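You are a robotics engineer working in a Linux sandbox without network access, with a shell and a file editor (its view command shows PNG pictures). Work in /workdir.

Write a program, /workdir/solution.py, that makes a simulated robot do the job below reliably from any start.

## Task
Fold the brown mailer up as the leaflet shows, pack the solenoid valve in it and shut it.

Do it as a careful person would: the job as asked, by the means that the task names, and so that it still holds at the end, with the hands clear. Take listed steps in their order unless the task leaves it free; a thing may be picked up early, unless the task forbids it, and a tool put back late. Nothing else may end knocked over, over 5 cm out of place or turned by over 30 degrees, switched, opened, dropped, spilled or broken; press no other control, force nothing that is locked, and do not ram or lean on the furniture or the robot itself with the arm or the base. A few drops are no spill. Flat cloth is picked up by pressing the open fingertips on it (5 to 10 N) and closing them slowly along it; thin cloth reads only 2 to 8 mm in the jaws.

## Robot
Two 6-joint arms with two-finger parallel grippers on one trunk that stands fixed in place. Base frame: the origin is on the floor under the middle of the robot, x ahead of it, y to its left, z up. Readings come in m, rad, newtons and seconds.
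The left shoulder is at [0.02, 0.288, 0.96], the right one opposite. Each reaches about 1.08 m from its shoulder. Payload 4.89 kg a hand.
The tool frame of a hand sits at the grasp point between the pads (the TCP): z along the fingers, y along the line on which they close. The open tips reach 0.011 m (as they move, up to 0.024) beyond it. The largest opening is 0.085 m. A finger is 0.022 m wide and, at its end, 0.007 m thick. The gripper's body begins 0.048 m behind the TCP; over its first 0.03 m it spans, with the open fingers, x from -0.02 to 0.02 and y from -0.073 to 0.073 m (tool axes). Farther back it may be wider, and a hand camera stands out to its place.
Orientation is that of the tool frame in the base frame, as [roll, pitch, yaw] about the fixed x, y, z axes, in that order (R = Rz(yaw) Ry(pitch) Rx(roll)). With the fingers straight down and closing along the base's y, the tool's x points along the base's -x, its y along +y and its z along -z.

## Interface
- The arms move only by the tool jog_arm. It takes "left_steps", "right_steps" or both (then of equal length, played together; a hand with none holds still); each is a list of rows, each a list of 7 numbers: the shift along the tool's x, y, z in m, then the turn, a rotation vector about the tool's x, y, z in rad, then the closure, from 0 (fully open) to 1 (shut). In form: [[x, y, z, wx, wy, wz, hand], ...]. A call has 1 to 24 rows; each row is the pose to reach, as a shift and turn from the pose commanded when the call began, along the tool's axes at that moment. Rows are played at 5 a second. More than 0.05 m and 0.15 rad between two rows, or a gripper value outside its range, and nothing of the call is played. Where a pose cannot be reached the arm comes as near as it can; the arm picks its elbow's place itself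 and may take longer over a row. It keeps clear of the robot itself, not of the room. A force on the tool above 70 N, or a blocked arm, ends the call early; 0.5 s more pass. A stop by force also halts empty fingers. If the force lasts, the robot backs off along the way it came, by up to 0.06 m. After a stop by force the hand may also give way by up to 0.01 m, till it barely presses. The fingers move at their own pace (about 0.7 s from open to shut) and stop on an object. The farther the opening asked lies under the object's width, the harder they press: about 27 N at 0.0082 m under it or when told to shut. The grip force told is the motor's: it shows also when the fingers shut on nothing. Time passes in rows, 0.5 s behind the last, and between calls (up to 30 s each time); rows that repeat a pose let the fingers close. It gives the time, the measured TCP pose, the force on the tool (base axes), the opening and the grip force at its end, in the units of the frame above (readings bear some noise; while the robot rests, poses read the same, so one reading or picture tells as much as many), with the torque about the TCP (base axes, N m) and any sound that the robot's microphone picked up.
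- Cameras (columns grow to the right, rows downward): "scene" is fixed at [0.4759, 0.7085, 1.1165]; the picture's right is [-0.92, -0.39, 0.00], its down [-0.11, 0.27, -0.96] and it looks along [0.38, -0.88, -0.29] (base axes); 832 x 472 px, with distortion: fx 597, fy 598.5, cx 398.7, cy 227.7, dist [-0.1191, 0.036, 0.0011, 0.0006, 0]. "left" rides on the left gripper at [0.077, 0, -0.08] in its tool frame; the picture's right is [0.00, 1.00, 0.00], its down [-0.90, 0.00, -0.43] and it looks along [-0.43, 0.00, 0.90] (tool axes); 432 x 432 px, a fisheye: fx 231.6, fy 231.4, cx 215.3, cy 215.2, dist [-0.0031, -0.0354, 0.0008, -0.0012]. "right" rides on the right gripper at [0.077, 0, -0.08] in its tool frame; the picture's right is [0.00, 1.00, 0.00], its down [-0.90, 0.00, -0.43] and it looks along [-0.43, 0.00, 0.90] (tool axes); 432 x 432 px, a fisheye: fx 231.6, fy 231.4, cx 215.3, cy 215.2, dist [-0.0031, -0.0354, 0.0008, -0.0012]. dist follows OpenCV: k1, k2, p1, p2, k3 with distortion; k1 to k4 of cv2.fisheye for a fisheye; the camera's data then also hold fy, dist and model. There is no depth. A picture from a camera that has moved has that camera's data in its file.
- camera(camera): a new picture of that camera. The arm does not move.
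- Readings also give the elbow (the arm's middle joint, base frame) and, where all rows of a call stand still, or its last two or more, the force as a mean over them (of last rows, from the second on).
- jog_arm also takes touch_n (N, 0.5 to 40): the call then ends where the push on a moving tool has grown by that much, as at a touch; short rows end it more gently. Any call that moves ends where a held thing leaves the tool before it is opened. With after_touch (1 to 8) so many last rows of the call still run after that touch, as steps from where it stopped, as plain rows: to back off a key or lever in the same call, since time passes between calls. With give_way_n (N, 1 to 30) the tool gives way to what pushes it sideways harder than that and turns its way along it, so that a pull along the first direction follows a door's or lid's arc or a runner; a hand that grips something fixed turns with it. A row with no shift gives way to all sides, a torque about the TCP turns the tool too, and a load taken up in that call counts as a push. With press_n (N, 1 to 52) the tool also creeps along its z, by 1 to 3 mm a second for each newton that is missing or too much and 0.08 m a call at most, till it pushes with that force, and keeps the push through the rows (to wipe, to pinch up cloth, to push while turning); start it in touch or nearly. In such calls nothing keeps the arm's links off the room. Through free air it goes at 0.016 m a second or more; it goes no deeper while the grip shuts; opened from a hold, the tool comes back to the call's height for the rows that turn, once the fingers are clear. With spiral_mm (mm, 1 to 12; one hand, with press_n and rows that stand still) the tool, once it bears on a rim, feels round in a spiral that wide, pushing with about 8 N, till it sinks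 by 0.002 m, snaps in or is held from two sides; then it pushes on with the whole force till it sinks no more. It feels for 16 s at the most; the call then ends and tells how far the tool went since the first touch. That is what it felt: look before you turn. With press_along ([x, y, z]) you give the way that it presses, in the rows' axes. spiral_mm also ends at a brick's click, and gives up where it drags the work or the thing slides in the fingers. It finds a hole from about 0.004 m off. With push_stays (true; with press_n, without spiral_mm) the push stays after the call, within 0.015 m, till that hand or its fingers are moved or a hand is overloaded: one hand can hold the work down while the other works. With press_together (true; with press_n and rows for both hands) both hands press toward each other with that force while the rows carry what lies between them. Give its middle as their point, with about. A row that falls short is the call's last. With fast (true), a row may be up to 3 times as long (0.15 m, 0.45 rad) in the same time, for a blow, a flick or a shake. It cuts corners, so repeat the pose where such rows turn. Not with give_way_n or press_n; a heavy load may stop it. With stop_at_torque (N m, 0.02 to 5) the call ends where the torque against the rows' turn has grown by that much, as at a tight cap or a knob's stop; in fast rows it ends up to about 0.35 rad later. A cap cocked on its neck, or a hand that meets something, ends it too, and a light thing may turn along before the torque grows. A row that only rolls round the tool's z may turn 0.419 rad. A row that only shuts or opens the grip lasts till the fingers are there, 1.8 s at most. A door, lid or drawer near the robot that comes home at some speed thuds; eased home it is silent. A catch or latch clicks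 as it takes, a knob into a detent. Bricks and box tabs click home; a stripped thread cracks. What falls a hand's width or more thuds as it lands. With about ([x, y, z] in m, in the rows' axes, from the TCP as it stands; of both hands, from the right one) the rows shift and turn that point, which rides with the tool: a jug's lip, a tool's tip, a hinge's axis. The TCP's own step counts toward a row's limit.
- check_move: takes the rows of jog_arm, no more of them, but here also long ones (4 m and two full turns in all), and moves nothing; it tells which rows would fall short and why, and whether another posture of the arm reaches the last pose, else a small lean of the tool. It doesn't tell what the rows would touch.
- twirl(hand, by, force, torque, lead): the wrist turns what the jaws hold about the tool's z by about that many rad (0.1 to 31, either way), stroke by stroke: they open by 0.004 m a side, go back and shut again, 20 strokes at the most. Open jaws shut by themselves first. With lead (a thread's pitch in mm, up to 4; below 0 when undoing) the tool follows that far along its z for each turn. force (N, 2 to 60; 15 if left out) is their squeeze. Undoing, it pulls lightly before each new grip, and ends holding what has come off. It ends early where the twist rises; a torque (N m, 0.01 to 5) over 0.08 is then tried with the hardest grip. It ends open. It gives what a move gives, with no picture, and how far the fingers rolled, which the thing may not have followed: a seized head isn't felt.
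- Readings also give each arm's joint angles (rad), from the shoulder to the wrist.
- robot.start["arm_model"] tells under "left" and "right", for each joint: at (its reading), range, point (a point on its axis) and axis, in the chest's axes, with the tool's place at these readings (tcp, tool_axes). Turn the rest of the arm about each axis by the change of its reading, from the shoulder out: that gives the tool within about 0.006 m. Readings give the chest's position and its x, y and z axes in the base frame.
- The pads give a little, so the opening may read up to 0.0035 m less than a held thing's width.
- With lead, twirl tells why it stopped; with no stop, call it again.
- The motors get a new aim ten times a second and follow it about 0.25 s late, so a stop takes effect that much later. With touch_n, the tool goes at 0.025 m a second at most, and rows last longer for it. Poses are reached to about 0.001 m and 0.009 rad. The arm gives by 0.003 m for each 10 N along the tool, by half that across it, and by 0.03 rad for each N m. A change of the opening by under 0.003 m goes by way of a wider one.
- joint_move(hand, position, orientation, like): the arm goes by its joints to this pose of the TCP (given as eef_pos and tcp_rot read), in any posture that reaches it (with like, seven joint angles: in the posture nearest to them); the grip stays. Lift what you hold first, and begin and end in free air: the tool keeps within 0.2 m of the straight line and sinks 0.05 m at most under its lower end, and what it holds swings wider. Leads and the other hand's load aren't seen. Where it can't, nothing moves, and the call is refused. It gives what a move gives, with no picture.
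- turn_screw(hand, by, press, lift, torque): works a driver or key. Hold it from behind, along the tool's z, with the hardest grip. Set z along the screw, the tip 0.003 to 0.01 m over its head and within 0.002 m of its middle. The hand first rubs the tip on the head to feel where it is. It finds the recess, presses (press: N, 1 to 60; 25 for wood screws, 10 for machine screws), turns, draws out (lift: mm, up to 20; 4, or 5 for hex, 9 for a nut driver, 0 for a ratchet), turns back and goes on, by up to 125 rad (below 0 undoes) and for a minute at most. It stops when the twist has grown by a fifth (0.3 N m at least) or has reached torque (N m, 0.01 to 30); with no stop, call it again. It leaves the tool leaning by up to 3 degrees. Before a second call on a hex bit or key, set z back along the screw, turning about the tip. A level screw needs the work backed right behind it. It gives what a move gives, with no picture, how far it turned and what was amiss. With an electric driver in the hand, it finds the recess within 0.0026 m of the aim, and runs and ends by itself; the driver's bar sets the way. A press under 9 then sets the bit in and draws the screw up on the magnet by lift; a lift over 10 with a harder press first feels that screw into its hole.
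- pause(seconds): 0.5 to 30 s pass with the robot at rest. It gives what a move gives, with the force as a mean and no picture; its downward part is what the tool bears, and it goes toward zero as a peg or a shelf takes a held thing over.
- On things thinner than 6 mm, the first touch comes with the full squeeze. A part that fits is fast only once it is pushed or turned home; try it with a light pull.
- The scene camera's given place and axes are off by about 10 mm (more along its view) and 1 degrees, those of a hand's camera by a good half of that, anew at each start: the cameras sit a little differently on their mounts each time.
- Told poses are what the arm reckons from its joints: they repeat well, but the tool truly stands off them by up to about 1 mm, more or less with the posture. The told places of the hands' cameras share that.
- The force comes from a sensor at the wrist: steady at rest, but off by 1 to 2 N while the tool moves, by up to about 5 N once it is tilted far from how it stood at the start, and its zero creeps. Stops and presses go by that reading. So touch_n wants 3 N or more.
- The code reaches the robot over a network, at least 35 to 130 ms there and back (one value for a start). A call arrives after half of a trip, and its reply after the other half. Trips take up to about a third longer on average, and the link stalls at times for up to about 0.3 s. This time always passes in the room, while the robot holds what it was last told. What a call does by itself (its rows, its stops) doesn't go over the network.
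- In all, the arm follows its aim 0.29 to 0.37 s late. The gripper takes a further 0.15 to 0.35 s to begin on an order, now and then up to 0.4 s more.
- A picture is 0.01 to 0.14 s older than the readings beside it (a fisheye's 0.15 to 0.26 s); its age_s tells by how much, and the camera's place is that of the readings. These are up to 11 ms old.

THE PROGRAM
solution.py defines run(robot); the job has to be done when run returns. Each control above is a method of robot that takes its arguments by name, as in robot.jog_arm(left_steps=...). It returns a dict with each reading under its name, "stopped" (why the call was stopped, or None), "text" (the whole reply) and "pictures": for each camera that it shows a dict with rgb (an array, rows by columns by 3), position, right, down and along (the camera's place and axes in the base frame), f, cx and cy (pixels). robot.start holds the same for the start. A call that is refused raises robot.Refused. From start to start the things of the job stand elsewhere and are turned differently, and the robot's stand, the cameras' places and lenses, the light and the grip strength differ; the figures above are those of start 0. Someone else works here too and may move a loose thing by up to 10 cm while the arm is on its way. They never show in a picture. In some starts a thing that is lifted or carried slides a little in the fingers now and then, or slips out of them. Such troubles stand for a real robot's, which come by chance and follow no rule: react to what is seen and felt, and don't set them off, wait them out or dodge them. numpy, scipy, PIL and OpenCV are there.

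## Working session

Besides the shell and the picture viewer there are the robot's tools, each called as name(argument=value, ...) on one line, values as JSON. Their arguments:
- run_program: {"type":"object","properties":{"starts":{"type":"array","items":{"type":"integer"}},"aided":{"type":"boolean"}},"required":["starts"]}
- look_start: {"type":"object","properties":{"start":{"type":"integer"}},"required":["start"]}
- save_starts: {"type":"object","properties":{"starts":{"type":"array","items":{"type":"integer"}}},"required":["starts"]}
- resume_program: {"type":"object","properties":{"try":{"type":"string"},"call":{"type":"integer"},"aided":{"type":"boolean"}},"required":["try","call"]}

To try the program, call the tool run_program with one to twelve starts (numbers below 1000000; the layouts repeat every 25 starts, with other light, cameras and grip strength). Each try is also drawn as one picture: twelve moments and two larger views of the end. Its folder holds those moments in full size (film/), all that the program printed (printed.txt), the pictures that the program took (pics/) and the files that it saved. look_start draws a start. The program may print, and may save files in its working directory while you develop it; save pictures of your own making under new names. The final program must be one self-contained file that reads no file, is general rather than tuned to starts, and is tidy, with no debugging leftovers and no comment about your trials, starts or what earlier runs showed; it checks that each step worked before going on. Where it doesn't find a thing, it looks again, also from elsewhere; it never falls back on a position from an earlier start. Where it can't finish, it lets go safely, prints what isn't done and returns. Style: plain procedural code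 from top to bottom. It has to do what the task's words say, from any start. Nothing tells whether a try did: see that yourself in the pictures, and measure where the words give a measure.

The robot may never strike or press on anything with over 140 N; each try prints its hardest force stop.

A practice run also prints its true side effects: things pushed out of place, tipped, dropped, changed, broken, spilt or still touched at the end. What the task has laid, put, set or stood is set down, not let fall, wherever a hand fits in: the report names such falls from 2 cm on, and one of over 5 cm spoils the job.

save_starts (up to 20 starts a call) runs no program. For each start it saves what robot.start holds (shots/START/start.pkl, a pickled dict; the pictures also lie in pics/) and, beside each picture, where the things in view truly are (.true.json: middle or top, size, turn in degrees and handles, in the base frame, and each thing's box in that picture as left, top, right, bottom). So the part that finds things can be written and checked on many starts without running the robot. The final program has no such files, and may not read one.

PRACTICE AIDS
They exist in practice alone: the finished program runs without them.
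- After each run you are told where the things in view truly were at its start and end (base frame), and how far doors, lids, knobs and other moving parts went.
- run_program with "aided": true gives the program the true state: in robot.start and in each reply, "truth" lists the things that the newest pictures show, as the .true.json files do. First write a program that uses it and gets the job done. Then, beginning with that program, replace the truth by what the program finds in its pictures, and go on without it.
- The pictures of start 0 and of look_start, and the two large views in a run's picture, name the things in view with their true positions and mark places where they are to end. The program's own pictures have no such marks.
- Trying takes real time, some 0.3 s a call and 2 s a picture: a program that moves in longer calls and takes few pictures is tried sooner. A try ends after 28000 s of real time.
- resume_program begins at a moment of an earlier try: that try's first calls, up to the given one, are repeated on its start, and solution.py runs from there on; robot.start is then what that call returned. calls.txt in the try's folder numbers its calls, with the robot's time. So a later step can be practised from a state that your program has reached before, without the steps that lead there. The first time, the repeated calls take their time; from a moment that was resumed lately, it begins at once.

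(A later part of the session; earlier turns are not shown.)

run_program(starts=[200,201,202,203,204,205,206,207,208,209,210,211], aided=false)

```text
start 200: the program ran to its end; ended at 489 s after 236 calls; force stops 0; side effects: none; picture: runs/059_start200/film.png
truly, at the start (base frame, m): brown mailer middle [0.759, 0.009, 0.741], turned -111.0 degrees; solenoid valve middle [0.726, -0.235, 0.753], turned 26.0 degrees; brown mailer inside top [0.762, 0.008, 0.743], turned -111.0 degrees; brown mailer left front ear middle [0.725, 0.144, 0.741], turned to -0.0 degrees (shut 90.0, open 0.0); brown mailer front wall middle [0.683, 0.039, 0.741], turned to 0.0 degrees (shut 90.0, open 0.0); brown mailer right inner wall middle [0.693, -0.16, 0.741], turned to 0.0 degrees (shut 90.0, open 0.0); brown mailer right wall top middle [0.704, -0.132, 0.741], turned to 0.0 degrees (shut 90.0, open 0.0); brown mailer right front ear middle [0.643, -0.067, 0.741], turned to -0.0 degrees (shut 90.0, open 0.0); brown mailer left outer wall middle [0.803, 0.122, 0.741], turned to -0.0 degrees (shut 90.0, open 0.0); brown mailer right outer wall middle [0.715, -0.103, 0.741], turned to -0.0 degrees (shut 90.0, open 0.0); brown mailer left wall top middle [0.814, 0.151, 0.741], turned to 0.0 degrees (shut 90.0, open 0.0); brown mailer left inner wall middle [0.825, 0.179, 0.741], turned to 0.0 degrees (shut 90.0, open 0.0); brown mailer right back ear middle [0.792, -0.126, 0.741], turned to 0.0 degrees (shut 90.0, open 0.0)
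truly, at the end (base frame, m): brown mailer right wall top middle [0.657, -0.09, 0.797], turned to 88.9 degrees (shut 90.0, open 0.0); brown mailer left wall top middle [0.649, 0.09, 0.797], turned to 90.0 degrees (shut 90.0, open 0.0); brown mailer right outer wall middle [0.657, -0.093, 0.769], turned to 89.5 degrees (shut 90.0, open 0.0); brown mailer left outer wall middle [0.649, 0.094, 0.769], turned to 89.5 degrees (shut 90.0, open 0.0); brown mailer left lid wing middle [0.65, 0.081, 0.774], turned to 93.8 degrees (shut 90.0, open 0.0); brown mailer right inner wall middle [0.657, -0.086, 0.77], turned to 90.3 degrees (shut 90.0, open 0.0); brown mailer left inner wall middle [0.649, 0.087, 0.77], turned to 89.2 degrees (shut 90.0, open 0.0); brown mailer lid middle [0.653, 0.0, 0.794], turned to 91.1 degrees (shut 90.0, open 0.0); brown mailer front wall middle [0.599, -0.002, 0.769], turned to 88.5 degrees (shut 90.0, open 0.0); brown mailer back wall middle [0.707, 0.003, 0.769], turned to 91.4 degrees (shut 90.0, open 0.0)
truly, parts that move: brown mailer left front ear turns from 90 (shut) to 0 (open) degrees: -0 at the start, -0 to 154.8 on the way, 89.5 at the end; brown mailer front wall turns from 90 (shut) to 0 (open) degrees: 0 at the start, -1 to 132.5 on the way, 88.5 at the end; brown mailer right inner wall turns from 90 (shut) to 0 (open) degrees: 0 at the start, 0 to 105.1 on the way, 90.3 at the end; brown mailer right wall top turns from 90 (shut) to 0 (open) degrees: 0 at the start, 0 to 99 on the way, 88.9 at the end; brown mailer right front ear turns from 90 (shut) to 0 (open) degrees: -0 at the start, -0 to 157.1 on the way, 89.5 at the end; brown mailer left outer wall turns from 90 (shut) to 0 (open) degrees: -0 at the start, -0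 to 90.5 on the way, 89.5 at the end; brown mailer right outer wall turns from 90 (shut) to 0 (open) degrees: -0 at the start, -0 to 90.5 on the way, 89.5 at the end; brown mailer left wall top turns from 90 (shut) to 0 (open) degrees: 0 at the start, 0 to 99.2 on the way, 90 at the end
The mailer is folded, packed and shut.

start 201: the program ran to its end; ended at 469 s after 225 calls; force stops 0; side effects: none; picture: runs/059_start201/film.png
truly, at the start (base frame, m): brown mailer middle [0.726, -0.041, 0.741], turned -89.0 degrees; solenoid valve middle [0.801, -0.371, 0.753], turned 144.0 degrees; brown mailer inside top [0.73, -0.041, 0.743], turned -89.0 degrees; brown mailer left front ear middle [0.643, 0.07, 0.741], turned to -0.0 degrees (shut 90.0, open 0.0); brown mailer right inner wall middle [0.731, -0.223, 0.741], turned to 0.0 degrees (shut 90.0, open 0.0); brown mailer left wall top middle [0.722, 0.111, 0.741], turned to 0.0 degrees (shut 90.0, open 0.0); brown mailer left inner wall middle [0.722, 0.141, 0.741], turned to 0.0 degrees (shut 90.0, open 0.0); brown mailer left outer wall middle [0.723, 0.08, 0.741], turned to -0.0 degrees (shut 90.0, open 0.0); brown mailer front wall middle [0.645, -0.043, 0.741], turned to -0.0 degrees (shut 90.0, open 0.0); brown mailer right wall top middle [0.73, -0.193, 0.741], turned to 0.0 degrees (shut 90.0, open 0.0); brown mailer right front ear middle [0.649, -0.157, 0.741], turned to -0.0 degrees (shut 90.0, open 0.0); brown mailer right outer wall middle [0.729, -0.162, 0.741], turned to -0.0 degrees (shut 90.0, open 0.0); brown mailer left back ear middle [0.803, 0.074, 0.741], turned to 0.0 degrees (shut 90.0, open 0.0); brown mailer right back ear middle [0.809, -0.153, 0.741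], turned to 0.0 degrees (shut 90.0, open 0.0); brown mailer back wall middle [0.808, -0.039, 0.741], turned to -0.0 degrees (shut 90.0, open 0.0); brown mailer right lid wing middle [0.891, -0.139, 0.741], turned to 0.0 degrees (shut 90.0, open 0.0)
truly, at the end (base frame, m): brown mailer left wall top middle [0.688, 0.089, 0.797], turned to 90.0 degrees (shut 90.0, open 0.0); brown mailer right wall top middle [0.689, -0.092, 0.797], turned to 87.7 degrees (shut 90.0, open 0.0); brown mailer left outer wall middle [0.688, 0.092, 0.769], turned to 89.5 degrees (shut 90.0, open 0.0); brown mailer right outer wall middle [0.69, -0.095, 0.769], turned to 89.5 degrees (shut 90.0, open 0.0); brown mailer left inner wall middle [0.688, 0.085, 0.77], turned to 89.2 degrees (shut 90.0, open 0.0); brown mailer right inner wall middle [0.689, -0.088, 0.77], turned to 91.5 degrees (shut 90.0, open 0.0); brown mailer lid middle [0.689, -0.002, 0.794], turned to 91.1 degrees (shut 90.0, open 0.0); brown mailer front wall middle [0.634, -0.002, 0.769], turned to 86.9 degrees (shut 90.0, open 0.0); brown mailer tuck flap middle [0.637, -0.002, 0.768], turned to 88.4 degrees (shut 90.0, open 0.0); brown mailer back wall middle [0.742, -0.001, 0.769], turned to 91.4 degrees (shut 90.0, open 0.0)
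truly, parts that move: brown mailer left front ear turns from 90 (shut) to 0 (open) degrees: -0 at the start, -0.3 to 157 on the way, 89.4 at the end; brown mailer right inner wall turns from 90 (shut) to 0 (open) degrees: 0 at the start, 0 to 108.6 on the way, 91.5 at the end; brown mailer left wall top turns from 90 (shut) to 0 (open) degrees: 0 at the start, 0 to 99.4 on the way, 90 at the end; brown mailer left inner wall turns from 90 (shut) to 0 (open) degrees: 0 at the start, 0 to 108.6 on the way, 89.2 at the end; brown mailer left outer wall turns from 90 (shut) to 0 (open) degrees: -0 at the start, -0 to 90.5 on the way, 89.5 at the end; brown mailer front wall turns from 90 (shut) to 0 (open) degrees: -0 at the start, -1.1 to 134.1 on the way, 86.9 at the end; brown mailer right wall top turns from 90 (shut) to 0 (open) degrees: 0 at the start, 0 to 98.9 on the way, 87.7 at the end; brown mailer right front ear turns from 90 (shut) to 0 (open) degrees: -0 at the start, -0.4 to 158 on the way, 89.4 at the end
The mailer is folded, packed and shut.

start 202: the program ran to its end; ended at 466 s after 219 calls; force stops 0; side effects: none; picture: runs/059_start202/film.png
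truly, at the start (base frame, m): brown mailer middle [0.773, -0.018, 0.741], turned -94.0 degrees; solenoid valve middle [0.949, -0.243, 0.753], turned 119.0 degrees; brown mailer inside top [0.777, -0.018, 0.743], turned -94.0 degrees; brown mailer right inner wall middle [0.761, -0.2, 0.741], turned to 0.0 degrees (shut 90.0, open 0.0); brown mailer right wall top middle [0.763, -0.17, 0.741], turned to 0.0 degrees (shut 90.0, open 0.0); brown mailer left front ear middle [0.7, 0.1, 0.741], turned to -0.0 degrees (shut 90.0, open 0.0); brown mailer right outer wall middle [0.765, -0.139, 0.741], turned to -0.0 degrees (shut 90.0, open 0.0); brown mailer right front ear middle [0.686, -0.126, 0.741], turned to -0.0 degrees (shut 90.0, open 0.0); brown mailer left inner wall middle [0.784, 0.164, 0.741], turned to 0.0 degrees (shut 90.0, open 0.0); brown mailer right back ear middle [0.846, -0.136, 0.741], turned to 0.0 degrees (shut 90.0, open 0.0); brown mailer left wall top middle [0.783, 0.134, 0.741], turned to 0.0 degrees (shut 90.0, open 0.0); brown mailer left outer wall middle [0.781, 0.103, 0.741], turned to -0.0 degrees (shut 90.0, open 0.0); brown mailer front wall middle [0.692, -0.013, 0.741], turned to -0.0 degrees (shut 90.0, open 0.0); brown mailer right lid wing middle [0.928, -0.13, 0.741], turned to 0.0 degrees (shut 90.0, open 0.0); brown mailer left back ear middle [0.86, 0.09, 0.741], turned to 0.0 degrees (shut 90.0, open 0.0)
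truly, at the end (base frame, m): brown mailer middle [0.744, 0.001, 0.741], turned -88.0 degrees; brown mailer right wall top middle [0.747, -0.089, 0.797], turned to 87.7 degrees (shut 90.0, open 0.0); brown mailer left wall top middle [0.742, 0.091, 0.797], turned to 90.2 degrees (shut 90.0, open 0.0); brown mailer right outer wall middle [0.747, -0.092, 0.769], turned to 89.5 degrees (shut 90.0, open 0.0); brown mailer left outer wall middle [0.742, 0.095, 0.769], turned to 89.5 degrees (shut 90.0, open 0.0); brown mailer right inner wall middle [0.747, -0.085, 0.77], turned to 91.5 degrees (shut 90.0, open 0.0); brown mailer left inner wall middle [0.742, 0.087, 0.769], turned to 89.0 degrees (shut 90.0, open 0.0); brown mailer lid middle [0.745, 0.001, 0.794], turned to 91.1 degrees (shut 90.0, open 0.0); brown mailer front wall middle [0.689, 0.0, 0.769], turned to 88.1 degrees (shut 90.0, open 0.0); brown mailer tuck flap middle [0.693, 0.0, 0.768], turned to 88.4 degrees (shut 90.0, open 0.0)
truly, parts that move: brown mailer right inner wall turns from 90 (shut) to 0 (open) degrees: 0 at the start, 0 to 107.8 on the way, 91.5 at the end; brown mailer right wall top turns from 90 (shut) to 0 (open) degrees: 0 at the start, 0 to 99.2 on the way, 87.7 at the end; brown mailer left front ear turns from 90 (shut) to 0 (open) degrees: -0 at the start, -0.1 to 157.6 on the way, 89.4 at the end; brown mailer right outer wall turns from 90 (shut) to 0 (open) degrees: -0 at the start, -0 to 90.5 on the way, 89.5 at the end; brown mailer right front ear turns from 90 (shut) to 0 (open) degrees: -0 at the start, -0.1 to 160.3 on the way, 89.5 at the end; brown mailer left inner wall turns from 90 (shut) to 0 (open) degrees: 0 at the start, 0 to 108.2 on the way, 89 at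 the end; brown mailer right back ear turns from 90 (shut) to 0 (open) degrees: 0 at the start, -1.1 to 152.5 on the way, 89.5 at the end; brown mailer left wall top turns from 90 (shut) to 0 (open) degrees: 0 at the start, 0 to 99.3 on the way, 90.2 at the end
The mailer is folded, packed and shut.

start 203: the program ran to its end; ended at 467 s after 216 calls; force stops 0; side effects: none; picture: runs/059_start203/film.png
truly, at the start (base frame, m): brown mailer middle [0.78, 0.001, 0.741], turned -49.0 degrees; solenoid valve middle [0.833, -0.332, 0.753], turned 167.0 degrees; brown mailer inside top [0.783, 0.003, 0.743], turned -49.0 degrees; brown mailer left inner wall middle [0.661, 0.139, 0.741], turned to 0.0 degrees (shut 90.0, open 0.0); brown mailer left wall top middle [0.681, 0.116, 0.741], turned to 0.0 degrees (shut 90.0, open 0.0); brown mailer left outer wall middle [0.701, 0.092, 0.741], turned to -0.0 degrees (shut 90.0, open 0.0); brown mailer left back ear middle [0.766, 0.139, 0.741], turned to 0.0 degrees (shut 90.0, open 0.0); brown mailer left front ear middle [0.645, 0.034, 0.741], turned to -0.0 degrees (shut 90.0, open 0.0); brown mailer left lid wing middle [0.836, 0.184, 0.741], turned to 0.0 degrees (shut 90.0, open 0.0); brown mailer back wall middle [0.842, 0.054, 0.741], turned to -0.0 degrees (shut 90.0, open 0.0); brown mailer front wall middle [0.718, -0.052, 0.741], turned to 0.0 degrees (shut 90.0, open 0.0); brown mailer lid middle [0.902, 0.106, 0.741], turned to -0.0 degrees (shut 90.0, open 0.0); brown mailer tuck flap middle [0.96, 0.155, 0.741], turned to -0.0 degrees (shut 90.0, open 0.0); brown mailer right back ear middle [0.914, -0.033, 0.741], turned to 0.0 degrees (shut 90.0, open 0.0); brown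 mailer right outer wall middle [0.858, -0.091, 0.741], turned to -0.0 degrees (shut 90.0, open 0.0); brown mailer right lid wing middle [0.969, 0.029, 0.741], turned to 0.0 degrees (shut 90.0, open 0.0)
truly, at the end (base frame, m): brown mailer left wall top middle [0.704, 0.094, 0.796], turned to 90.7 degrees (shut 90.0, open 0.0); brown mailer right wall top middle [0.708, -0.087, 0.797], turned to 88.0 degrees (shut 90.0, open 0.0); brown mailer left outer wall middle [0.704, 0.097, 0.769], turned to 89.5 degrees (shut 90.0, open 0.0); brown mailer left lid wing middle [0.705, 0.084, 0.775], turned to 94.5 degrees (shut 90.0, open 0.0); brown mailer right outer wall middle [0.708, -0.09, 0.769], turned to 89.5 degrees (shut 90.0, open 0.0); brown mailer left inner wall middle [0.704, 0.09, 0.769], turned to 88.6 degrees (shut 90.0, open 0.0); brown mailer right inner wall middle [0.708, -0.083, 0.77], turned to 91.3 degrees (shut 90.0, open 0.0); brown mailer lid middle [0.706, 0.003, 0.795], turned to 90.4 degrees (shut 90.0, open 0.0); brown mailer tuck flap middle [0.655, 0.002, 0.769], turned to 89.1 degrees (shut 90.0, open 0.0); brown mailer front wall middle [0.651, 0.002, 0.769], turned to 88.7 degrees (shut 90.0, open 0.0); brown mailer back wall middle [0.759, 0.004, 0.769], turned to 91.4 degrees (shut 90.0, open 0.0)
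truly, parts that move: brown mailer left inner wall turns from 90 (shut) to 0 (open) degrees: 0 at the start, 0 to 104 on the way, 88.6 at the end; brown mailer left wall top turns from 90 (shut) to 0 (open) degrees: 0 at the start, 0 to 99.3 on the way, 90.7 at the end; brown mailer left outer wall turns from 90 (shut) to 0 (open) degrees: -0 at the start, -0 to 90.4 on the way, 89.5 at the end; brown mailer left back ear turns from 90 (shut) to 0 (open) degrees: 0 at the start, -1 to 153.3 on the way, 89.5 at the end; brown mailer left front ear turns from 90 (shut) to 0 (open) degrees: -0 at the start, -0 to 155.9 on the way, 89.5 at the end; brown mailer left lid wing turns from 90 (shut) to 0 (open) degrees: 0 at the start, 0 to 163.1 on the way, 94.5 at the end; brown mailer back wall turns from 90 (shut) to 0 (open) degrees: -0 at the start, -0.6 to 134.8 on the way, 91.4 at the end; brown mailer front wall turns from 90 (shut) to 0 (open) degrees: 0 at the start, -0.9 to 133.7 on the way, 88.7 at the end
The mailer is folded, packed and shut.

start 204: the program ran to its end; ended at 535 s after 261 calls; force stops 0; side effects: none; picture: runs/059_start204/film.png
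truly, at the start (base frame, m): brown mailer middle [0.789, -0.03, 0.741], turned 35.0 degrees; solenoid valve middle [0.903, -0.323, 0.753], turned 88.0 degrees; brown mailer inside top [0.787, -0.027, 0.743], turned 35.0 degrees; brown mailer tuck flap middle [0.655, 0.165, 0.741], turned to -0.0 degrees (shut 90.0, open 0.0); brown mailer right lid wing middle [0.781, 0.161, 0.741], turned to 0.0 degrees (shut 90.0, open 0.0); brown mailer lid middle [0.698, 0.103, 0.741], turned to -0.0 degrees (shut 90.0, open 0.0); brown mailer left lid wing middle [0.613, 0.046, 0.741], turned to 0.0 degrees (shut 90.0, open 0.0); brown mailer right back ear middle [0.838, 0.1, 0.741], turned to 0.0 degrees (shut 90.0, open 0.0); brown mailer back wall middle [0.743, 0.037, 0.741], turned to -0.0 degrees (shut 90.0, open 0.0); brown mailer left back ear middle [0.651, -0.029, 0.741], turned to 0.0 degrees (shut 90.0, open 0.0); brown mailer right outer wall middle [0.889, 0.038, 0.741], turned to -0.0 degrees (shut 90.0, open 0.0); brown mailer right wall top middle [0.915, 0.056, 0.741], turned to 0.0 degrees (shut 90.0, open 0.0); brown mailer left front ear middle [0.741, -0.161, 0.741], turned to -0.0 degrees (shut 90.0, open 0.0); brown mailer right inner wall middle [0.94, 0.073, 0.741], turned to 0.0 degrees (shut 90.0, open 0.0); brown mailer left inner wall middle [0.639, -0.134, 0.741], turned to 0.0 degrees (shut 90.0, open 0.0); brown mailer left wall top middle [0.664, -0.116, 0.741], turned to 0.0 degrees (shut 90.0, open 0.0)
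truly, at the end (base frame, m): brown mailer left wall top middle [0.698, 0.095, 0.797], turned to 89.6 degrees (shut 90.0, open 0.0); brown mailer right wall top middle [0.704, -0.086, 0.797], turned to 88.3 degrees (shut 90.0, open 0.0); brown mailer left outer wall middle [0.698, 0.098, 0.769], turned to 89.5 degrees (shut 90.0, open 0.0); brown mailer right outer wall middle [0.704, -0.089, 0.769], turned to 89.5 degrees (shut 90.0, open 0.0); brown mailer left inner wall middle [0.698, 0.091, 0.77], turned to 89.6 degrees (shut 90.0, open 0.0); brown mailer right inner wall middle [0.704, -0.082, 0.77], turned to 91.0 degrees (shut 90.0, open 0.0); brown mailer lid middle [0.701, 0.005, 0.794], turned to 91.2 degrees (shut 90.0, open 0.0); brown mailer front wall middle [0.646, 0.003, 0.769], turned to 88.5 degrees (shut 90.0, open 0.0); brown mailer back wall middle [0.754, 0.006, 0.769], turned to 91.3 degrees (shut 90.0, open 0.0)
truly, parts that move: brown mailer tuck flap turns from 90 (shut) to 0 (open) degrees: -0 at the start, -2.3 to 108.4 on the way, 88.3 at the end; brown mailer right lid wing turns from 90 (shut) to 0 (open) degrees: 0 at the start, -0.5 to 163.7 on the way, 94.7 at the end; brown mailer lid turns from 90 (shut) to 0 (open) degrees: -0 at the start, -12.7 to 91.2 on the way, 91.2 at the end; brown mailer left lid wing turns from 90 (shut) to 0 (open) degrees: 0 at the start, -1.2 to 162.9 on the way, 94.2 at the end; brown mailer right back ear turns from 90 (shut) to 0 (open) degrees: 0 at the start, -1.8 to 153.1 on the way, 89.5 at the end; brown mailer back wall turns from 90 (shut) to 0 (open) degrees: -0 at the start, -0.5 to 135.3 on the way, 91.3 at the end; brown mailer left back ear turns from 90 (shut) to 0 (open) degrees: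 0 at the start, -1.8 to 152.4 on the way, 89.5 at the end; brown mailer right outer wall turns from 90 (shut) to 0 (open) degrees: -0 at the start, -0 to 90.5 on the way, 89.5 at the end
The mailer is folded, packed and shut.

start 205: the program ran to its end; ended at 498 s after 233 calls; force stops 0; side effects: none; picture: runs/059_start205/film.png
truly, at the start (base frame, m): brown mailer middle [0.745, 0.013, 0.741], turned -48.0 degrees; solenoid valve middle [0.851, -0.205, 0.753], turned -155.0 degrees; brown mailer inside top [0.748, 0.016, 0.743], turned -48.0 degrees; brown mailer left inner wall middle [0.623, 0.149, 0.741], turned to 0.0 degrees (shut 90.0, open 0.0); brown mailer left wall top middle [0.643, 0.126, 0.741], turned to 0.0 degrees (shut 90.0, open 0.0); brown mailer left outer wall middle [0.664, 0.103, 0.741], turned to -0.0 degrees (shut 90.0, open 0.0); brown mailer left back ear middle [0.728, 0.151, 0.741], turned to 0.0 degrees (shut 90.0, open 0.0); brown mailer left front ear middle [0.609, 0.044, 0.741], turned to -0.0 degrees (shut 90.0, open 0.0); brown mailer left lid wing middle [0.797, 0.197, 0.741], turned to 0.0 degrees (shut 90.0, open 0.0); brown mailer back wall middle [0.805, 0.068, 0.741], turned to -0.0 degrees (shut 90.0, open 0.0); brown mailer front wall middle [0.684, -0.041, 0.741], turned to 0.0 degrees (shut 90.0, open 0.0); brown mailer lid middle [0.865, 0.121, 0.741], turned to -0.0 degrees (shut 90.0, open 0.0); brown mailer right front ear middle [0.761, -0.125, 0.741], turned to -0.0 degrees (shut 90.0, open 0.0); brown mailer tuck flap middle [0.921, 0.172, 0.741], turned to -0.0 degrees (shut 90.0, open 0.0); brown mailer right back ear middle [0.88, -0.018, 0.741], turned to 0.0 degrees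 (shut 90.0, open 0.0); brown mailer right outer wall middle [0.826, -0.077, 0.741], turned to -0.0 degrees (shut 90.0, open 0.0)
truly, at the end (base frame, m): brown mailer right wall top middle [0.657, -0.086, 0.797], turned to 88.6 degrees (shut 90.0, open 0.0); brown mailer left wall top middle [0.643, 0.094, 0.797], turned to 90.1 degrees (shut 90.0, open 0.0); brown mailer right outer wall middle [0.658, -0.09, 0.769], turned to 89.5 degrees (shut 90.0, open 0.0); brown mailer left outer wall middle [0.643, 0.097, 0.769], turned to 89.5 degrees (shut 90.0, open 0.0); brown mailer right inner wall middle [0.657, -0.083, 0.77], turned to 90.7 degrees (shut 90.0, open 0.0); brown mailer left inner wall middle [0.644, 0.09, 0.769], turned to 89.1 degrees (shut 90.0, open 0.0); brown mailer lid middle [0.651, 0.004, 0.794], turned to 91.0 degrees (shut 90.0, open 0.0); brown mailer front wall middle [0.595, -0.001, 0.769], turned to 88.0 degrees (shut 90.0, open 0.0); brown mailer tuck flap middle [0.599, 0.0, 0.768], turned to 88.5 degrees (shut 90.0, open 0.0); brown mailer back wall middle [0.703, 0.008, 0.769], turned to 91.4 degrees (shut 90.0, open 0.0)
truly, parts that move: brown mailer left inner wall turns from 90 (shut) to 0 (open) degrees: 0 at the start, -0.1 to 104 on the way, 89.1 at the end; brown mailer left wall top turns from 90 (shut) to 0 (open) degrees: 0 at the start, 0 to 99.2 on the way, 90.1 at the end; brown mailer left outer wall turns from 90 (shut) to 0 (open) degrees: -0 at the start, -0 to 90.5 on the way, 89.5 at the end; brown mailer left back ear turns from 90 (shut) to 0 (open) degrees: 0 at the start, -1.3 to 152.5 on the way, 89.5 at the end; brown mailer left front ear turns from 90 (shut) to 0 (open) degrees: -0 at the start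, -0.8 to 156.2 on the way, 89.4 at the end; brown mailer left lid wing turns from 90 (shut) to 0 (open) degrees: 0 at the start, 0 to 161.2 on the way, 93.4 at the end; brown mailer back wall turns from 90 (shut) to 0 (open) degrees: -0 at the start, -0.5 to 134.9 on the way, 91.4 at the end; brown mailer front wall turns from 90 (shut) to 0 (open) degrees: 0 at the start, -1 to 134.7 on the way, 88 at the end
The mailer is folded, packed and shut.

start 206: the program ran to its end; ended at 473 s after 228 calls; force stops 0; side effects: none; picture: runs/059_start206/film.png
truly, at the start (base frame, m): brown mailer middle [0.727, 0.037, 0.741], turned -63.0 degrees; solenoid valve middle [0.938, -0.218, 0.753], turned 97.0 degrees; brown mailer inside top [0.731, 0.039, 0.743], turned -63.0 degrees; brown mailer left inner wall middle [0.645, 0.199, 0.741], turned to 0.0 degrees (shut 90.0, open 0.0); brown mailer left wall top middle [0.658, 0.172, 0.741], turned to 0.0 degrees (shut 90.0, open 0.0); brown mailer left outer wall middle [0.672, 0.145, 0.741], turned to -0.0 degrees (shut 90.0, open 0.0); brown mailer left back ear middle [0.747, 0.175, 0.741], turned to 0.0 degrees (shut 90.0, open 0.0); brown mailer left front ear middle [0.604, 0.102, 0.741], turned to -0.0 degrees (shut 90.0, open 0.0); brown mailer left lid wing middle [0.826, 0.201, 0.741], turned to 0.0 degrees (shut 90.0, open 0.0); brown mailer right front ear middle [0.707, -0.1, 0.741], turned to -0.0 degrees (shut 90.0, open 0.0); brown mailer back wall middle [0.8, 0.074, 0.741], turned to -0.0 degrees (shut 90.0, open 0.0); brown mailer front wall middle [0.655, 0.0, 0.741], turned to 0.0 degrees (shut 90.0, open 0.0); brown mailer right inner wall middle [0.81, -0.125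, 0.741], turned to 0.0 degrees (shut 90.0, open 0.0); brown mailer lid middle [0.871, 0.11, 0.741], turned to -0.0 degrees (shut 90.0, open 0.0); brown mailer right wall top middle [0.796, -0.098, 0.741], turned to 0.0 degrees (shut 90.0, open 0.0); brown mailer right outer wall middle [0.782, -0.071, 0.741], turned to -0.0 degrees (shut 90.0, open 0.0)
truly, at the end (base frame, m): brown mailer right wall top middle [0.657, -0.088, 0.797], turned to 88.2 degrees (shut 90.0, open 0.0); brown mailer left wall top middle [0.651, 0.092, 0.797], turned to 89.6 degrees (shut 90.0, open 0.0); brown mailer right outer wall middle [0.657, -0.091, 0.769], turned to 89.5 degrees (shut 90.0, open 0.0); brown mailer left outer wall middle [0.65, 0.096, 0.769], turned to 89.5 degrees (shut 90.0, open 0.0); brown mailer right inner wall middle [0.657, -0.084, 0.77], turned to 91.0 degrees (shut 90.0, open 0.0); brown mailer left inner wall middle [0.651, 0.089, 0.77], turned to 89.6 degrees (shut 90.0, open 0.0); brown mailer lid middle [0.654, 0.002, 0.794], turned to 91.1 degrees (shut 90.0, open 0.0); brown mailer front wall middle [0.599, 0.0, 0.769], turned to 88.8 degrees (shut 90.0, open 0.0)
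truly, parts that move: brown mailer left inner wall turns from 90 (shut) to 0 (open) degrees: 0 at the start, 0 to 109.6 on the way, 89.6 at the end; brown mailer left wall top turns from 90 (shut) to 0 (open) degrees: 0 at the start, 0 to 99.4 on the way, 89.6 at the end; brown mailer left outer wall turns from 90 (shut) to 0 (open) degrees: -0 at the start, -0 to 90.5 on the way, 89.5 at the end; brown mailer left back ear turns from 90 (shut) to 0 (open) degrees: 0 at the start, -1.5 to 152.1 on the way, 89.5 at the end; brown mailer left front ear turns from 90 (shut) to 0 (open) degrees: -0 at the start, -0 to 156.6 on the way, 89.5 at the end; brown mailer left lid wing turns from 90 (shut) to 0 (open) degrees: 0 at the start, 0 to 162.8 on the way, 94 at the end; brown mailer right front ear turns from 90 (shut) to 0 (open) degrees: -0 at the start, -0 to 159 on the way, 89.5 at the end; brown mailer back wall turns from 90 (shut) to 0 (open) degrees: -0 at the start, -0.6 to 135.1 on the way, 91.4 at the end
The mailer is folded, packed and shut.

start 207: the program ran to its end; ended at 461 s after 217 calls; force stops 0; side effects: none; picture: runs/059_start207/film.png
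truly, at the start (base frame, m): brown mailer middle [0.755, -0.081, 0.741], turned -88.0 degrees; solenoid valve middle [0.885, -0.391, 0.753], turned -27.0 degrees; brown mailer inside top [0.759, -0.081, 0.743], turned -88.0 degrees; brown mailer left front ear middle [0.67, 0.029, 0.741], turned to -0.0 degrees (shut 90.0, open 0.0); brown mailer left inner wall middle [0.747, 0.101, 0.741], turned to 0.0 degrees (shut 90.0, open 0.0); brown mailer left wall top middle [0.748, 0.071, 0.741], turned to 0.0 degrees (shut 90.0, open 0.0); brown mailer left outer wall middle [0.75, 0.04, 0.741], turned to -0.0 degrees (shut 90.0, open 0.0); brown mailer front wall middle [0.674, -0.084, 0.741], turned to 0.0 degrees (shut 90.0, open 0.0); brown mailer right front ear middle [0.68, -0.198, 0.741], turned to -0.0 degrees (shut 90.0, open 0.0); brown mailer left back ear middle [0.83, 0.036, 0.741], turned to 0.0 degrees (shut 90.0, open 0.0); brown mailer right inner wall middle [0.763, -0.263, 0.741], turned to 0.0 degrees (shut 90.0, open 0.0); brown mailer right wall top middle [0.761, -0.232, 0.741], turned to 0.0 degrees (shut 90.0, open 0.0); brown mailer right outer wall middle [0.76, -0.202, 0.741], turned to -0.0 degrees (shut 90.0, open 0.0); brown mailer back wall middle [0.836, -0.077, 0.741], turned to -0.0 degrees (shut 90.0, open 0.0)
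truly, at the end (base frame, m): brown mailer left wall top middle [0.703, 0.089, 0.797], turned to 89.9 degrees (shut 90.0, open 0.0); brown mailer right wall top middle [0.701, -0.091, 0.797], turned to 89.2 degrees (shut 90.0, open 0.0); brown mailer left outer wall middle [0.703, 0.093, 0.769], turned to 89.5 degrees (shut 90.0, open 0.0); brown mailer right outer wall middle [0.701, -0.094, 0.769], turned to 89.5 degrees (shut 90.0, open 0.0); brown mailer left lid wing middle [0.703, 0.08, 0.774], turned to 94.9 degrees (shut 90.0, open 0.0); brown mailer left inner wall middle [0.703, 0.086, 0.77], turned to 89.4 degrees (shut 90.0, open 0.0); brown mailer right inner wall middle [0.701, -0.087, 0.77], turned to 90.1 degrees (shut 90.0, open 0.0); brown mailer lid middle [0.702, -0.001, 0.794], turned to 91.1 degrees (shut 90.0, open 0.0); brown mailer front wall middle [0.648, 0.0, 0.769], turned to 88.6 degrees (shut 90.0, open 0.0); brown mailer tuck flap middle [0.651, 0.0, 0.768], turned to 88.4 degrees (shut 90.0, open 0.0); brown mailer back wall middle [0.756, -0.001, 0.769], turned to 91.4 degrees (shut 90.0, open 0.0)
truly, parts that move: brown mailer left front ear turns from 90 (shut) to 0 (open) degrees: -0 at the start, -0.2 to 156.5 on the way, 89.5 at the end; brown mailer left inner wall turns from 90 (shut) to 0 (open) degrees: 0 at the start, 0 to 109.4 on the way, 89.4 at the end; brown mailer left wall top turns from 90 (shut) to 0 (open) degrees: 0 at the start, 0 to 99.4 on the way, 89.9 at the end; brown mailer left outer wall turns from 90 (shut) to 0 (open) degrees: -0 at the start, -0 to 90.4 on the way, 89.5 at the end; brown mailer front wall turns from 90 (shut) to 0 (open) degrees: 0 at the start, -1 to 134.3 on the way, 88.6 at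 the end; brown mailer right front ear turns from 90 (shut) to 0 (open) degrees: -0 at the start, -0.2 to 157 on the way, 89.5 at the end; brown mailer left back ear turns from 90 (shut) to 0 (open) degrees: 0 at the start, -0.9 to 152.9 on the way, 89.5 at the end; brown mailer right inner wall turns from 90 (shut) to 0 (open) degrees: 0 at the start, 0 to 106.9 on the way, 90.1 at the end
The mailer is folded, packed and shut.

start 208: the program ran to its end; ended at 471 s after 227 calls; force stops 0; side effects: none; picture: runs/059_start208/film.png
truly, at the start (base frame, m): brown mailer middle [0.751, 0.125, 0.741], turned -102.0 degrees; solenoid valve middle [0.817, -0.196, 0.753], turned 111.0 degrees; brown mailer inside top [0.755, 0.124, 0.743], turned -102.0 degrees; brown mailer left front ear middle [0.696, 0.252, 0.741], turned to -0.0 degrees (shut 90.0, open 0.0); brown mailer left inner wall middle [0.789, 0.303, 0.741], turned to 0.0 degrees (shut 90.0, open 0.0); brown mailer left wall top middle [0.782, 0.273, 0.741], turned to 0.0 degrees (shut 90.0, open 0.0); brown mailer left outer wall middle [0.776, 0.243, 0.741], turned to -0.0 degrees (shut 90.0, open 0.0); brown mailer right inner wall middle [0.712, -0.054, 0.741], turned to 0.0 degrees (shut 90.0, open 0.0); brown mailer front wall middle [0.671, 0.142, 0.741], turned to 0.0 degrees (shut 90.0, open 0.0); brown mailer left back ear middle [0.853, 0.219, 0.741], turned to 0.0 degrees (shut 90.0, open 0.0); brown mailer right wall top middle [0.719, -0.024, 0.741], turned to 0.0 degrees (shut 90.0, open 0.0); brown mailer right front ear middle [0.649, 0.03, 0.741], turned to -0.0 degrees (shut 90.0, open 0.0); brown mailer right outer wall middle [0.725, 0.006, 0.741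], turned to -0.0 degrees (shut 90.0, open 0.0); brown mailer back wall middle [0.831, 0.107, 0.741], turned to -0.0 degrees (shut 90.0, open 0.0); brown mailer right back ear middle [0.805, -0.003, 0.741], turned to 0.0 degrees (shut 90.0, open 0.0); brown mailer left lid wing middle [0.931, 0.19, 0.741], turned to 0.0 degrees (shut 90.0, open 0.0)
truly, at the end (base frame, m): brown mailer middle [0.706, -0.001, 0.741], turned -91.0 degrees; brown mailer left wall top middle [0.707, 0.09, 0.796], turned to 90.9 degrees (shut 90.0, open 0.0); brown mailer right wall top middle [0.705, -0.091, 0.797], turned to 88.2 degrees (shut 90.0, open 0.0); brown mailer left outer wall middle [0.707, 0.093, 0.769], turned to 89.5 degrees (shut 90.0, open 0.0); brown mailer right outer wall middle [0.705, -0.094, 0.769], turned to 89.5 degrees (shut 90.0, open 0.0); brown mailer left inner wall middle [0.707, 0.086, 0.769], turned to 88.3 degrees (shut 90.0, open 0.0); brown mailer right inner wall middle [0.705, -0.087, 0.77], turned to 91.0 degrees (shut 90.0, open 0.0); brown mailer lid middle [0.706, -0.001, 0.794], turned to 91.1 degrees (shut 90.0, open 0.0); brown mailer front wall middle [0.651, 0.0, 0.769], turned to 88.5 degrees (shut 90.0, open 0.0); brown mailer tuck flap middle [0.655, 0.0, 0.768], turned to 88.4 degrees (shut 90.0, open 0.0)
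truly, parts that move: brown mailer left front ear turns from 90 (shut) to 0 (open) degrees: -0 at the start, -0.9 to 157.2 on the way, 89.5 at the end; brown mailer left inner wall turns from 90 (shut) to 0 (open) degrees: 0 at the start, 0 to 100.5 on the way, 88.3 at the end; brown mailer left wall top turns from 90 (shut) to 0 (open) degrees: 0 at the start, 0 to 99.3 on the way, 90.9 at the end; brown mailer left outer wall turns from 90 (shut) to 0 (open) degrees: -0 at the start, -0 to 90.5 on the way, 89.5 at the end; brown mailer right inner wall turns from 90 (shut) to 0 (open) degrees: 0 at the start, 0 to 107.9 on the way, 91 at the end; brown mailer front wall turns from 90 (shut) to 0 (open) degrees: 0 at the start, -0.9 to 134.7 on the way, 88.5 at the end; brown mailer left back ear turns from 90 (shut) to 0 (open) degrees: 0 at the start, -1.6 to 153.3 on the way, 89.5 at the end; brown mailer right wall top turns from 90 (shut) to 0 (open) degrees: 0 at the start, 0 to 99.2 on the way, 88.2 at the end
The mailer is folded, packed and shut.

start 209: the program ran to its end; ended at 517 s after 244 calls; force stops 0; side effects: none; picture: runs/059_start209/film.png
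truly, at the start (base frame, m): brown mailer middle [0.655, -0.272, 0.741], turned -88.0 degrees; solenoid valve middle [0.911, -0.48, 0.753], turned 37.0 degrees; brown mailer inside top [0.659, -0.272, 0.743], turned -88.0 degrees; brown mailer left inner wall middle [0.648, -0.09, 0.741], turned to 0.0 degrees (shut 90.0, open 0.0); brown mailer right front ear middle [0.58, -0.389, 0.741], turned to -0.0 degrees (shut 90.0, open 0.0); brown mailer left wall top middle [0.649, -0.12, 0.741], turned to 0.0 degrees (shut 90.0, open 0.0); brown mailer left front ear middle [0.571, -0.162, 0.741], turned to -0.0 degrees (shut 90.0, open 0.0); brown mailer right inner wall middle [0.663, -0.454, 0.741], turned to 0.0 degrees (shut 90.0, open 0.0); brown mailer left outer wall middle [0.65, -0.151, 0.741], turned to -0.0 degrees (shut 90.0, open 0.0); brown mailer right wall top middle [0.662, -0.424, 0.741], turned to 0.0 degrees (shut 90.0, open 0.0); brown mailer right outer wall middle [0.66, -0.393, 0.741], turned to -0.0 degrees (shut 90.0, open 0.0); brown mailer left back ear middle [0.731, -0.155, 0.741], turned to 0.0 degrees (shut 90.0, open 0.0); brown mailer front wall middle [0.574, -0.275, 0.741], turned to -0.0 degrees (shut 90.0, open 0.0); brown mailer right back ear middle [0.74, -0.382, 0.741], turned to 0.0 degrees (shut 90.0, open 0.0); brown mailer left lid wing middle [0.813, -0.163, 0.741], turned to 0.0 degrees (shut 90.0, open 0.0); brown mailer back wall middle [0.737, -0.268, 0.741], turned to -0.0 degrees (shut 90.0, open 0.0)
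truly, at the end (base frame, m): brown mailer middle [0.652, 0.0, 0.741], turned -90.0 degrees; brown mailer right wall top middle [0.652, -0.09, 0.797], turned to 87.0 degrees (shut 90.0, open 0.0); brown mailer left wall top middle [0.651, 0.091, 0.797], turned to 90.2 degrees (shut 90.0, open 0.0); brown mailer left front ear middle [0.619, 0.09, 0.769], turned to 89.5 degrees (shut 90.0, open 0.0); brown mailer right outer wall middle [0.652, -0.093, 0.769], turned to 89.5 degrees (shut 90.0, open 0.0); brown mailer left outer wall middle [0.651, 0.094, 0.769], turned to 89.5 degrees (shut 90.0, open 0.0); brown mailer left lid wing middle [0.652, 0.081, 0.774], turned to 94.4 degrees (shut 90.0, open 0.0); brown mailer right inner wall middle [0.652, -0.086, 0.77], turned to 92.3 degrees (shut 90.0, open 0.0); brown mailer left inner wall middle [0.651, 0.087, 0.769], turned to 89.0 degrees (shut 90.0, open 0.0); brown mailer lid middle [0.652, 0.0, 0.794], turned to 91.1 degrees (shut 90.0, open 0.0); brown mailer front wall middle [0.596, 0.0, 0.769], turned to 86.5 degrees (shut 90.0, open 0.0); brown mailer tuck flap middle [0.6, 0.0, 0.768], turned to 88.4 degrees (shut 90.0, open 0.0); brown mailer back wall middle [0.705, 0.0, 0.769], turned to 91.4 degrees (shut 90.0, open 0.0)
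truly, parts that move: brown mailer left inner wall turns from 90 (shut) to 0 (open) degrees: 0 at the start, 0 to 109.3 on the way, 89 at the end; brown mailer right front ear turns from 90 (shut) to 0 (open) degrees: -0 at the start, -0 to 159.6 on the way, 89.4 at the end; brown mailer left wall top turns from 90 (shut) to 0 (open) degrees: 0 at the start, 0 to 99.2 on the way, 90.2 at the end; brown mailer left front ear turns from 90 (shut) to 0 (open) degrees: -0 at the start, -0 to 156.6 on the way, 89.5 at the end; brown mailer right inner wall turns from 90 (shut) to 0 (open) degrees: 0 at the start, 0 to 109.5 on the way, 92.3 at the end; brown mailer left outer wall turns from 90 (shut) to 0 (open) degrees: -0 at the start, -0 to 90.5 on the way, 89.5 at the end; brown mailer right wall top turns from 90 (shut) to 0 (open) degrees: 0 at the start, 0 to 98.9 on the way, 87 at the end; brown mailer right outer wall turns from 90 (shut) to 0 (open) degrees: -0 at the start, -0 to 90.5 on the way, 89.5 at the end
The mailer is folded, packed and shut.

start 210: the program ran to its end; ended at 473 s after 236 calls; force stops 0; side effects: none; picture: runs/059_start210/film.png
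truly, at the start (base frame, m): brown mailer middle [0.742, -0.13, 0.741], turned -94.0 degrees; solenoid valve middle [0.853, -0.309, 0.753], turned 85.0 degrees; brown mailer inside top [0.746, -0.13, 0.743], turned -94.0 degrees; brown mailer right front ear middle [0.654, -0.237, 0.741], turned to -0.0 degrees (shut 90.0, open 0.0); brown mailer left front ear middle [0.67, -0.011, 0.741], turned to -0.0 degrees (shut 90.0, open 0.0); brown mailer right inner wall middle [0.729, -0.312, 0.741], turned to 0.0 degrees (shut 90.0, open 0.0); brown mailer right wall top middle [0.731, -0.281, 0.741], turned to 0.0 degrees (shut 90.0, open 0.0); brown mailer right outer wall middle [0.733, -0.251, 0.741], turned to -0.0 degrees (shut 90.0, open 0.0); brown mailer left inner wall middle [0.754, 0.052, 0.741], turned to 0.0 degrees (shut 90.0, open 0.0); brown mailer left wall top middle [0.752, 0.022, 0.741], turned to 0.0 degrees (shut 90.0, open 0.0); brown mailer left outer wall middle [0.75, -0.009, 0.741], turned to -0.0 degrees (shut 90.0, open 0.0); brown mailer front wall middle [0.661, -0.124, 0.741], turned to 0.0 degrees (shut 90.0, open 0.0); brown mailer right back ear middle [0.814, -0.249, 0.741], turned to 0.0 degrees (shut 90.0, open 0.0); brown mailer left back ear middle [0.83, -0.022, 0.741], turned to 0.0 degrees (shut 90.0, open 0.0)
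truly, at the end (base frame, m): brown mailer left wall top middle [0.65, 0.092, 0.797], turned to 89.2 degrees (shut 90.0, open 0.0); brown mailer right wall top middle [0.655, -0.088, 0.797], turned to 86.1 degrees (shut 90.0, open 0.0); brown mailer left outer wall middle [0.65, 0.096, 0.769], turned to 89.5 degrees (shut 90.0, open 0.0); brown mailer right outer wall middle [0.655, -0.091, 0.769], turned to 89.5 degrees (shut 90.0, open 0.0); brown mailer left inner wall middle [0.65, 0.089, 0.77], turned to 90.1 degrees (shut 90.0, open 0.0); brown mailer right inner wall middle [0.655, -0.084, 0.77], turned to 93.2 degrees (shut 90.0, open 0.0); brown mailer lid middle [0.652, 0.002, 0.794], turned to 91.1 degrees (shut 90.0, open 0.0); brown mailer front wall middle [0.598, 0.001, 0.769], turned to 89.1 degrees (shut 90.0, open 0.0)
truly, parts that move: brown mailer right front ear turns from 90 (shut) to 0 (open) degrees: -0 at the start, -1.5 to 159.4 on the way, 89.5 at the end; brown mailer left front ear turns from 90 (shut) to 0 (open) degrees: -0 at the start, -1.5 to 157.9 on the way, 89.5 at the end; brown mailer right inner wall turns from 90 (shut) to 0 (open) degrees: 0 at the start, 0 to 109.1 on the way, 93.2 at the end; brown mailer right wall top turns from 90 (shut) to 0 (open) degrees: 0 at the start, 0 to 92 on the way, 86.1 at the end; brown mailer right outer wall turns from 90 (shut) to 0 (open) degrees: -0 at the start, -0 to 90.5 on the way, 89.5 at the end; brown mailer left inner wall turns from 90 (shut) to 0 (open) degrees: 0 at the start, 0 to 109.4 on the way, 90.1 at the end; brown mailer left wall top turns from 90 (shut) to 0 (open) degrees: 0 at the start, 0 to 90.6 on the way, 89.2 at the end; brown mailer left outer wall turns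 from 90 (shut) to 0 (open) degrees: -0 at the start, -0 to 90.5 on the way, 89.5 at the end
The mailer is folded, packed and shut.

start 211: the program ran to its end; ended at 540 s after 277 calls; force stops 0; side effects: none; picture: runs/059_start211/film.png
truly, at the start (base frame, m): brown mailer middle [0.838, 0.088, 0.741], turned 56.0 degrees; solenoid valve middle [0.88, -0.205, 0.753], turned 122.0 degrees; brown mailer inside top [0.834, 0.09, 0.743], turned 56.0 degrees; brown mailer tuck flap middle [0.641, 0.221, 0.741], turned to -0.0 degrees (shut 90.0, open 0.0); brown mailer right lid wing middle [0.761, 0.263, 0.741], turned to 0.0 degrees (shut 90.0, open 0.0); brown mailer lid middle [0.704, 0.179, 0.741], turned to -0.0 degrees (shut 90.0, open 0.0); brown mailer right back ear middle [0.835, 0.227, 0.741], turned to 0.0 degrees (shut 90.0, open 0.0); brown mailer back wall middle [0.77, 0.134, 0.741], turned to -0.0 degrees (shut 90.0, open 0.0); brown mailer left inner wall middle [0.735, -0.063, 0.741], turned to 0.0 degrees (shut 90.0, open 0.0); brown mailer left lid wing middle [0.646, 0.095, 0.741], turned to 0.0 degrees (shut 90.0, open 0.0); brown mailer left wall top middle [0.752, -0.038, 0.741], turned to 0.0 degrees (shut 90.0, open 0.0); brown mailer right outer wall middle [0.906, 0.188, 0.741], turned to -0.0 degrees (shut 90.0, open 0.0); brown mailer right wall top middle [0.923, 0.213, 0.741], turned to 0.0 degrees (shut 90.0, open 0.0); brown mailer left back ear middle [0.708, 0.039, 0.741], turned to 0.0 degrees (shut 90.0, open 0.0); brown mailer right inner wall middle [0.94, 0.238, 0.741], turned to 0.0 degrees (shut 90.0, open 0.0); brown mailer left outer wall middle [0.77, -0.012, 0.741], turned to -0.0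 degrees (shut 90.0, open 0.0)
truly, at the end (base frame, m): brown mailer left wall top middle [0.659, 0.154, 0.797], turned to 89.8 degrees (shut 90.0, open 0.0); brown mailer right wall top middle [0.658, -0.026, 0.797], turned to 88.6 degrees (shut 90.0, open 0.0); brown mailer left outer wall middle [0.659, 0.157, 0.769], turned to 89.5 degrees (shut 90.0, open 0.0); brown mailer right outer wall middle [0.658, -0.03, 0.769], turned to 89.5 degrees (shut 90.0, open 0.0); brown mailer left inner wall middle [0.659, 0.15, 0.77], turned to 89.5 degrees (shut 90.0, open 0.0); brown mailer right inner wall middle [0.658, -0.023, 0.77], turned to 90.6 degrees (shut 90.0, open 0.0); brown mailer lid middle [0.659, 0.064, 0.794], turned to 91.1 degrees (shut 90.0, open 0.0); brown mailer front wall middle [0.604, 0.064, 0.769], turned to 88.9 degrees (shut 90.0, open 0.0); brown mailer back wall middle [0.712, 0.064, 0.769], turned to 91.4 degrees (shut 90.0, open 0.0)
truly, parts that move: brown mailer tuck flap turns from 90 (shut) to 0 (open) degrees: -0 at the start, -1.7 to 109.6 on the way, 88.4 at the end; brown mailer right lid wing turns from 90 (shut) to 0 (open) degrees: 0 at the start, -0.4 to 163.4 on the way, 94.6 at the end; brown mailer lid turns from 90 (shut) to 0 (open) degrees: -0 at the start, -7.2 to 91.2 on the way, 91.1 at the end; brown mailer right back ear turns from 90 (shut) to 0 (open) degrees: 0 at the start, -0.9 to 153.5 on the way, 89.5 at the end; brown mailer back wall turns from 90 (shut) to 0 (open) degrees: -0 at the start, -0.6 to 134.7 on the way, 91.4 at the end; brown mailer left inner wall turns from 90 (shut) to 0 (open) degrees: 0 at the start, 0 to 109.7 on the way, 89.5 at the end; brown mailer left lid wing turns from 90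 (shut) to 0 (open) degrees: 0 at the start, 0 to 164.9 on the way, 95.5 at the end; brown mailer left wall top turns from 90 (shut) to 0 (open) degrees: 0 at the start, 0 to 99.1 on the way, 89.8 at the end
The mailer is folded, packed and shut.
```

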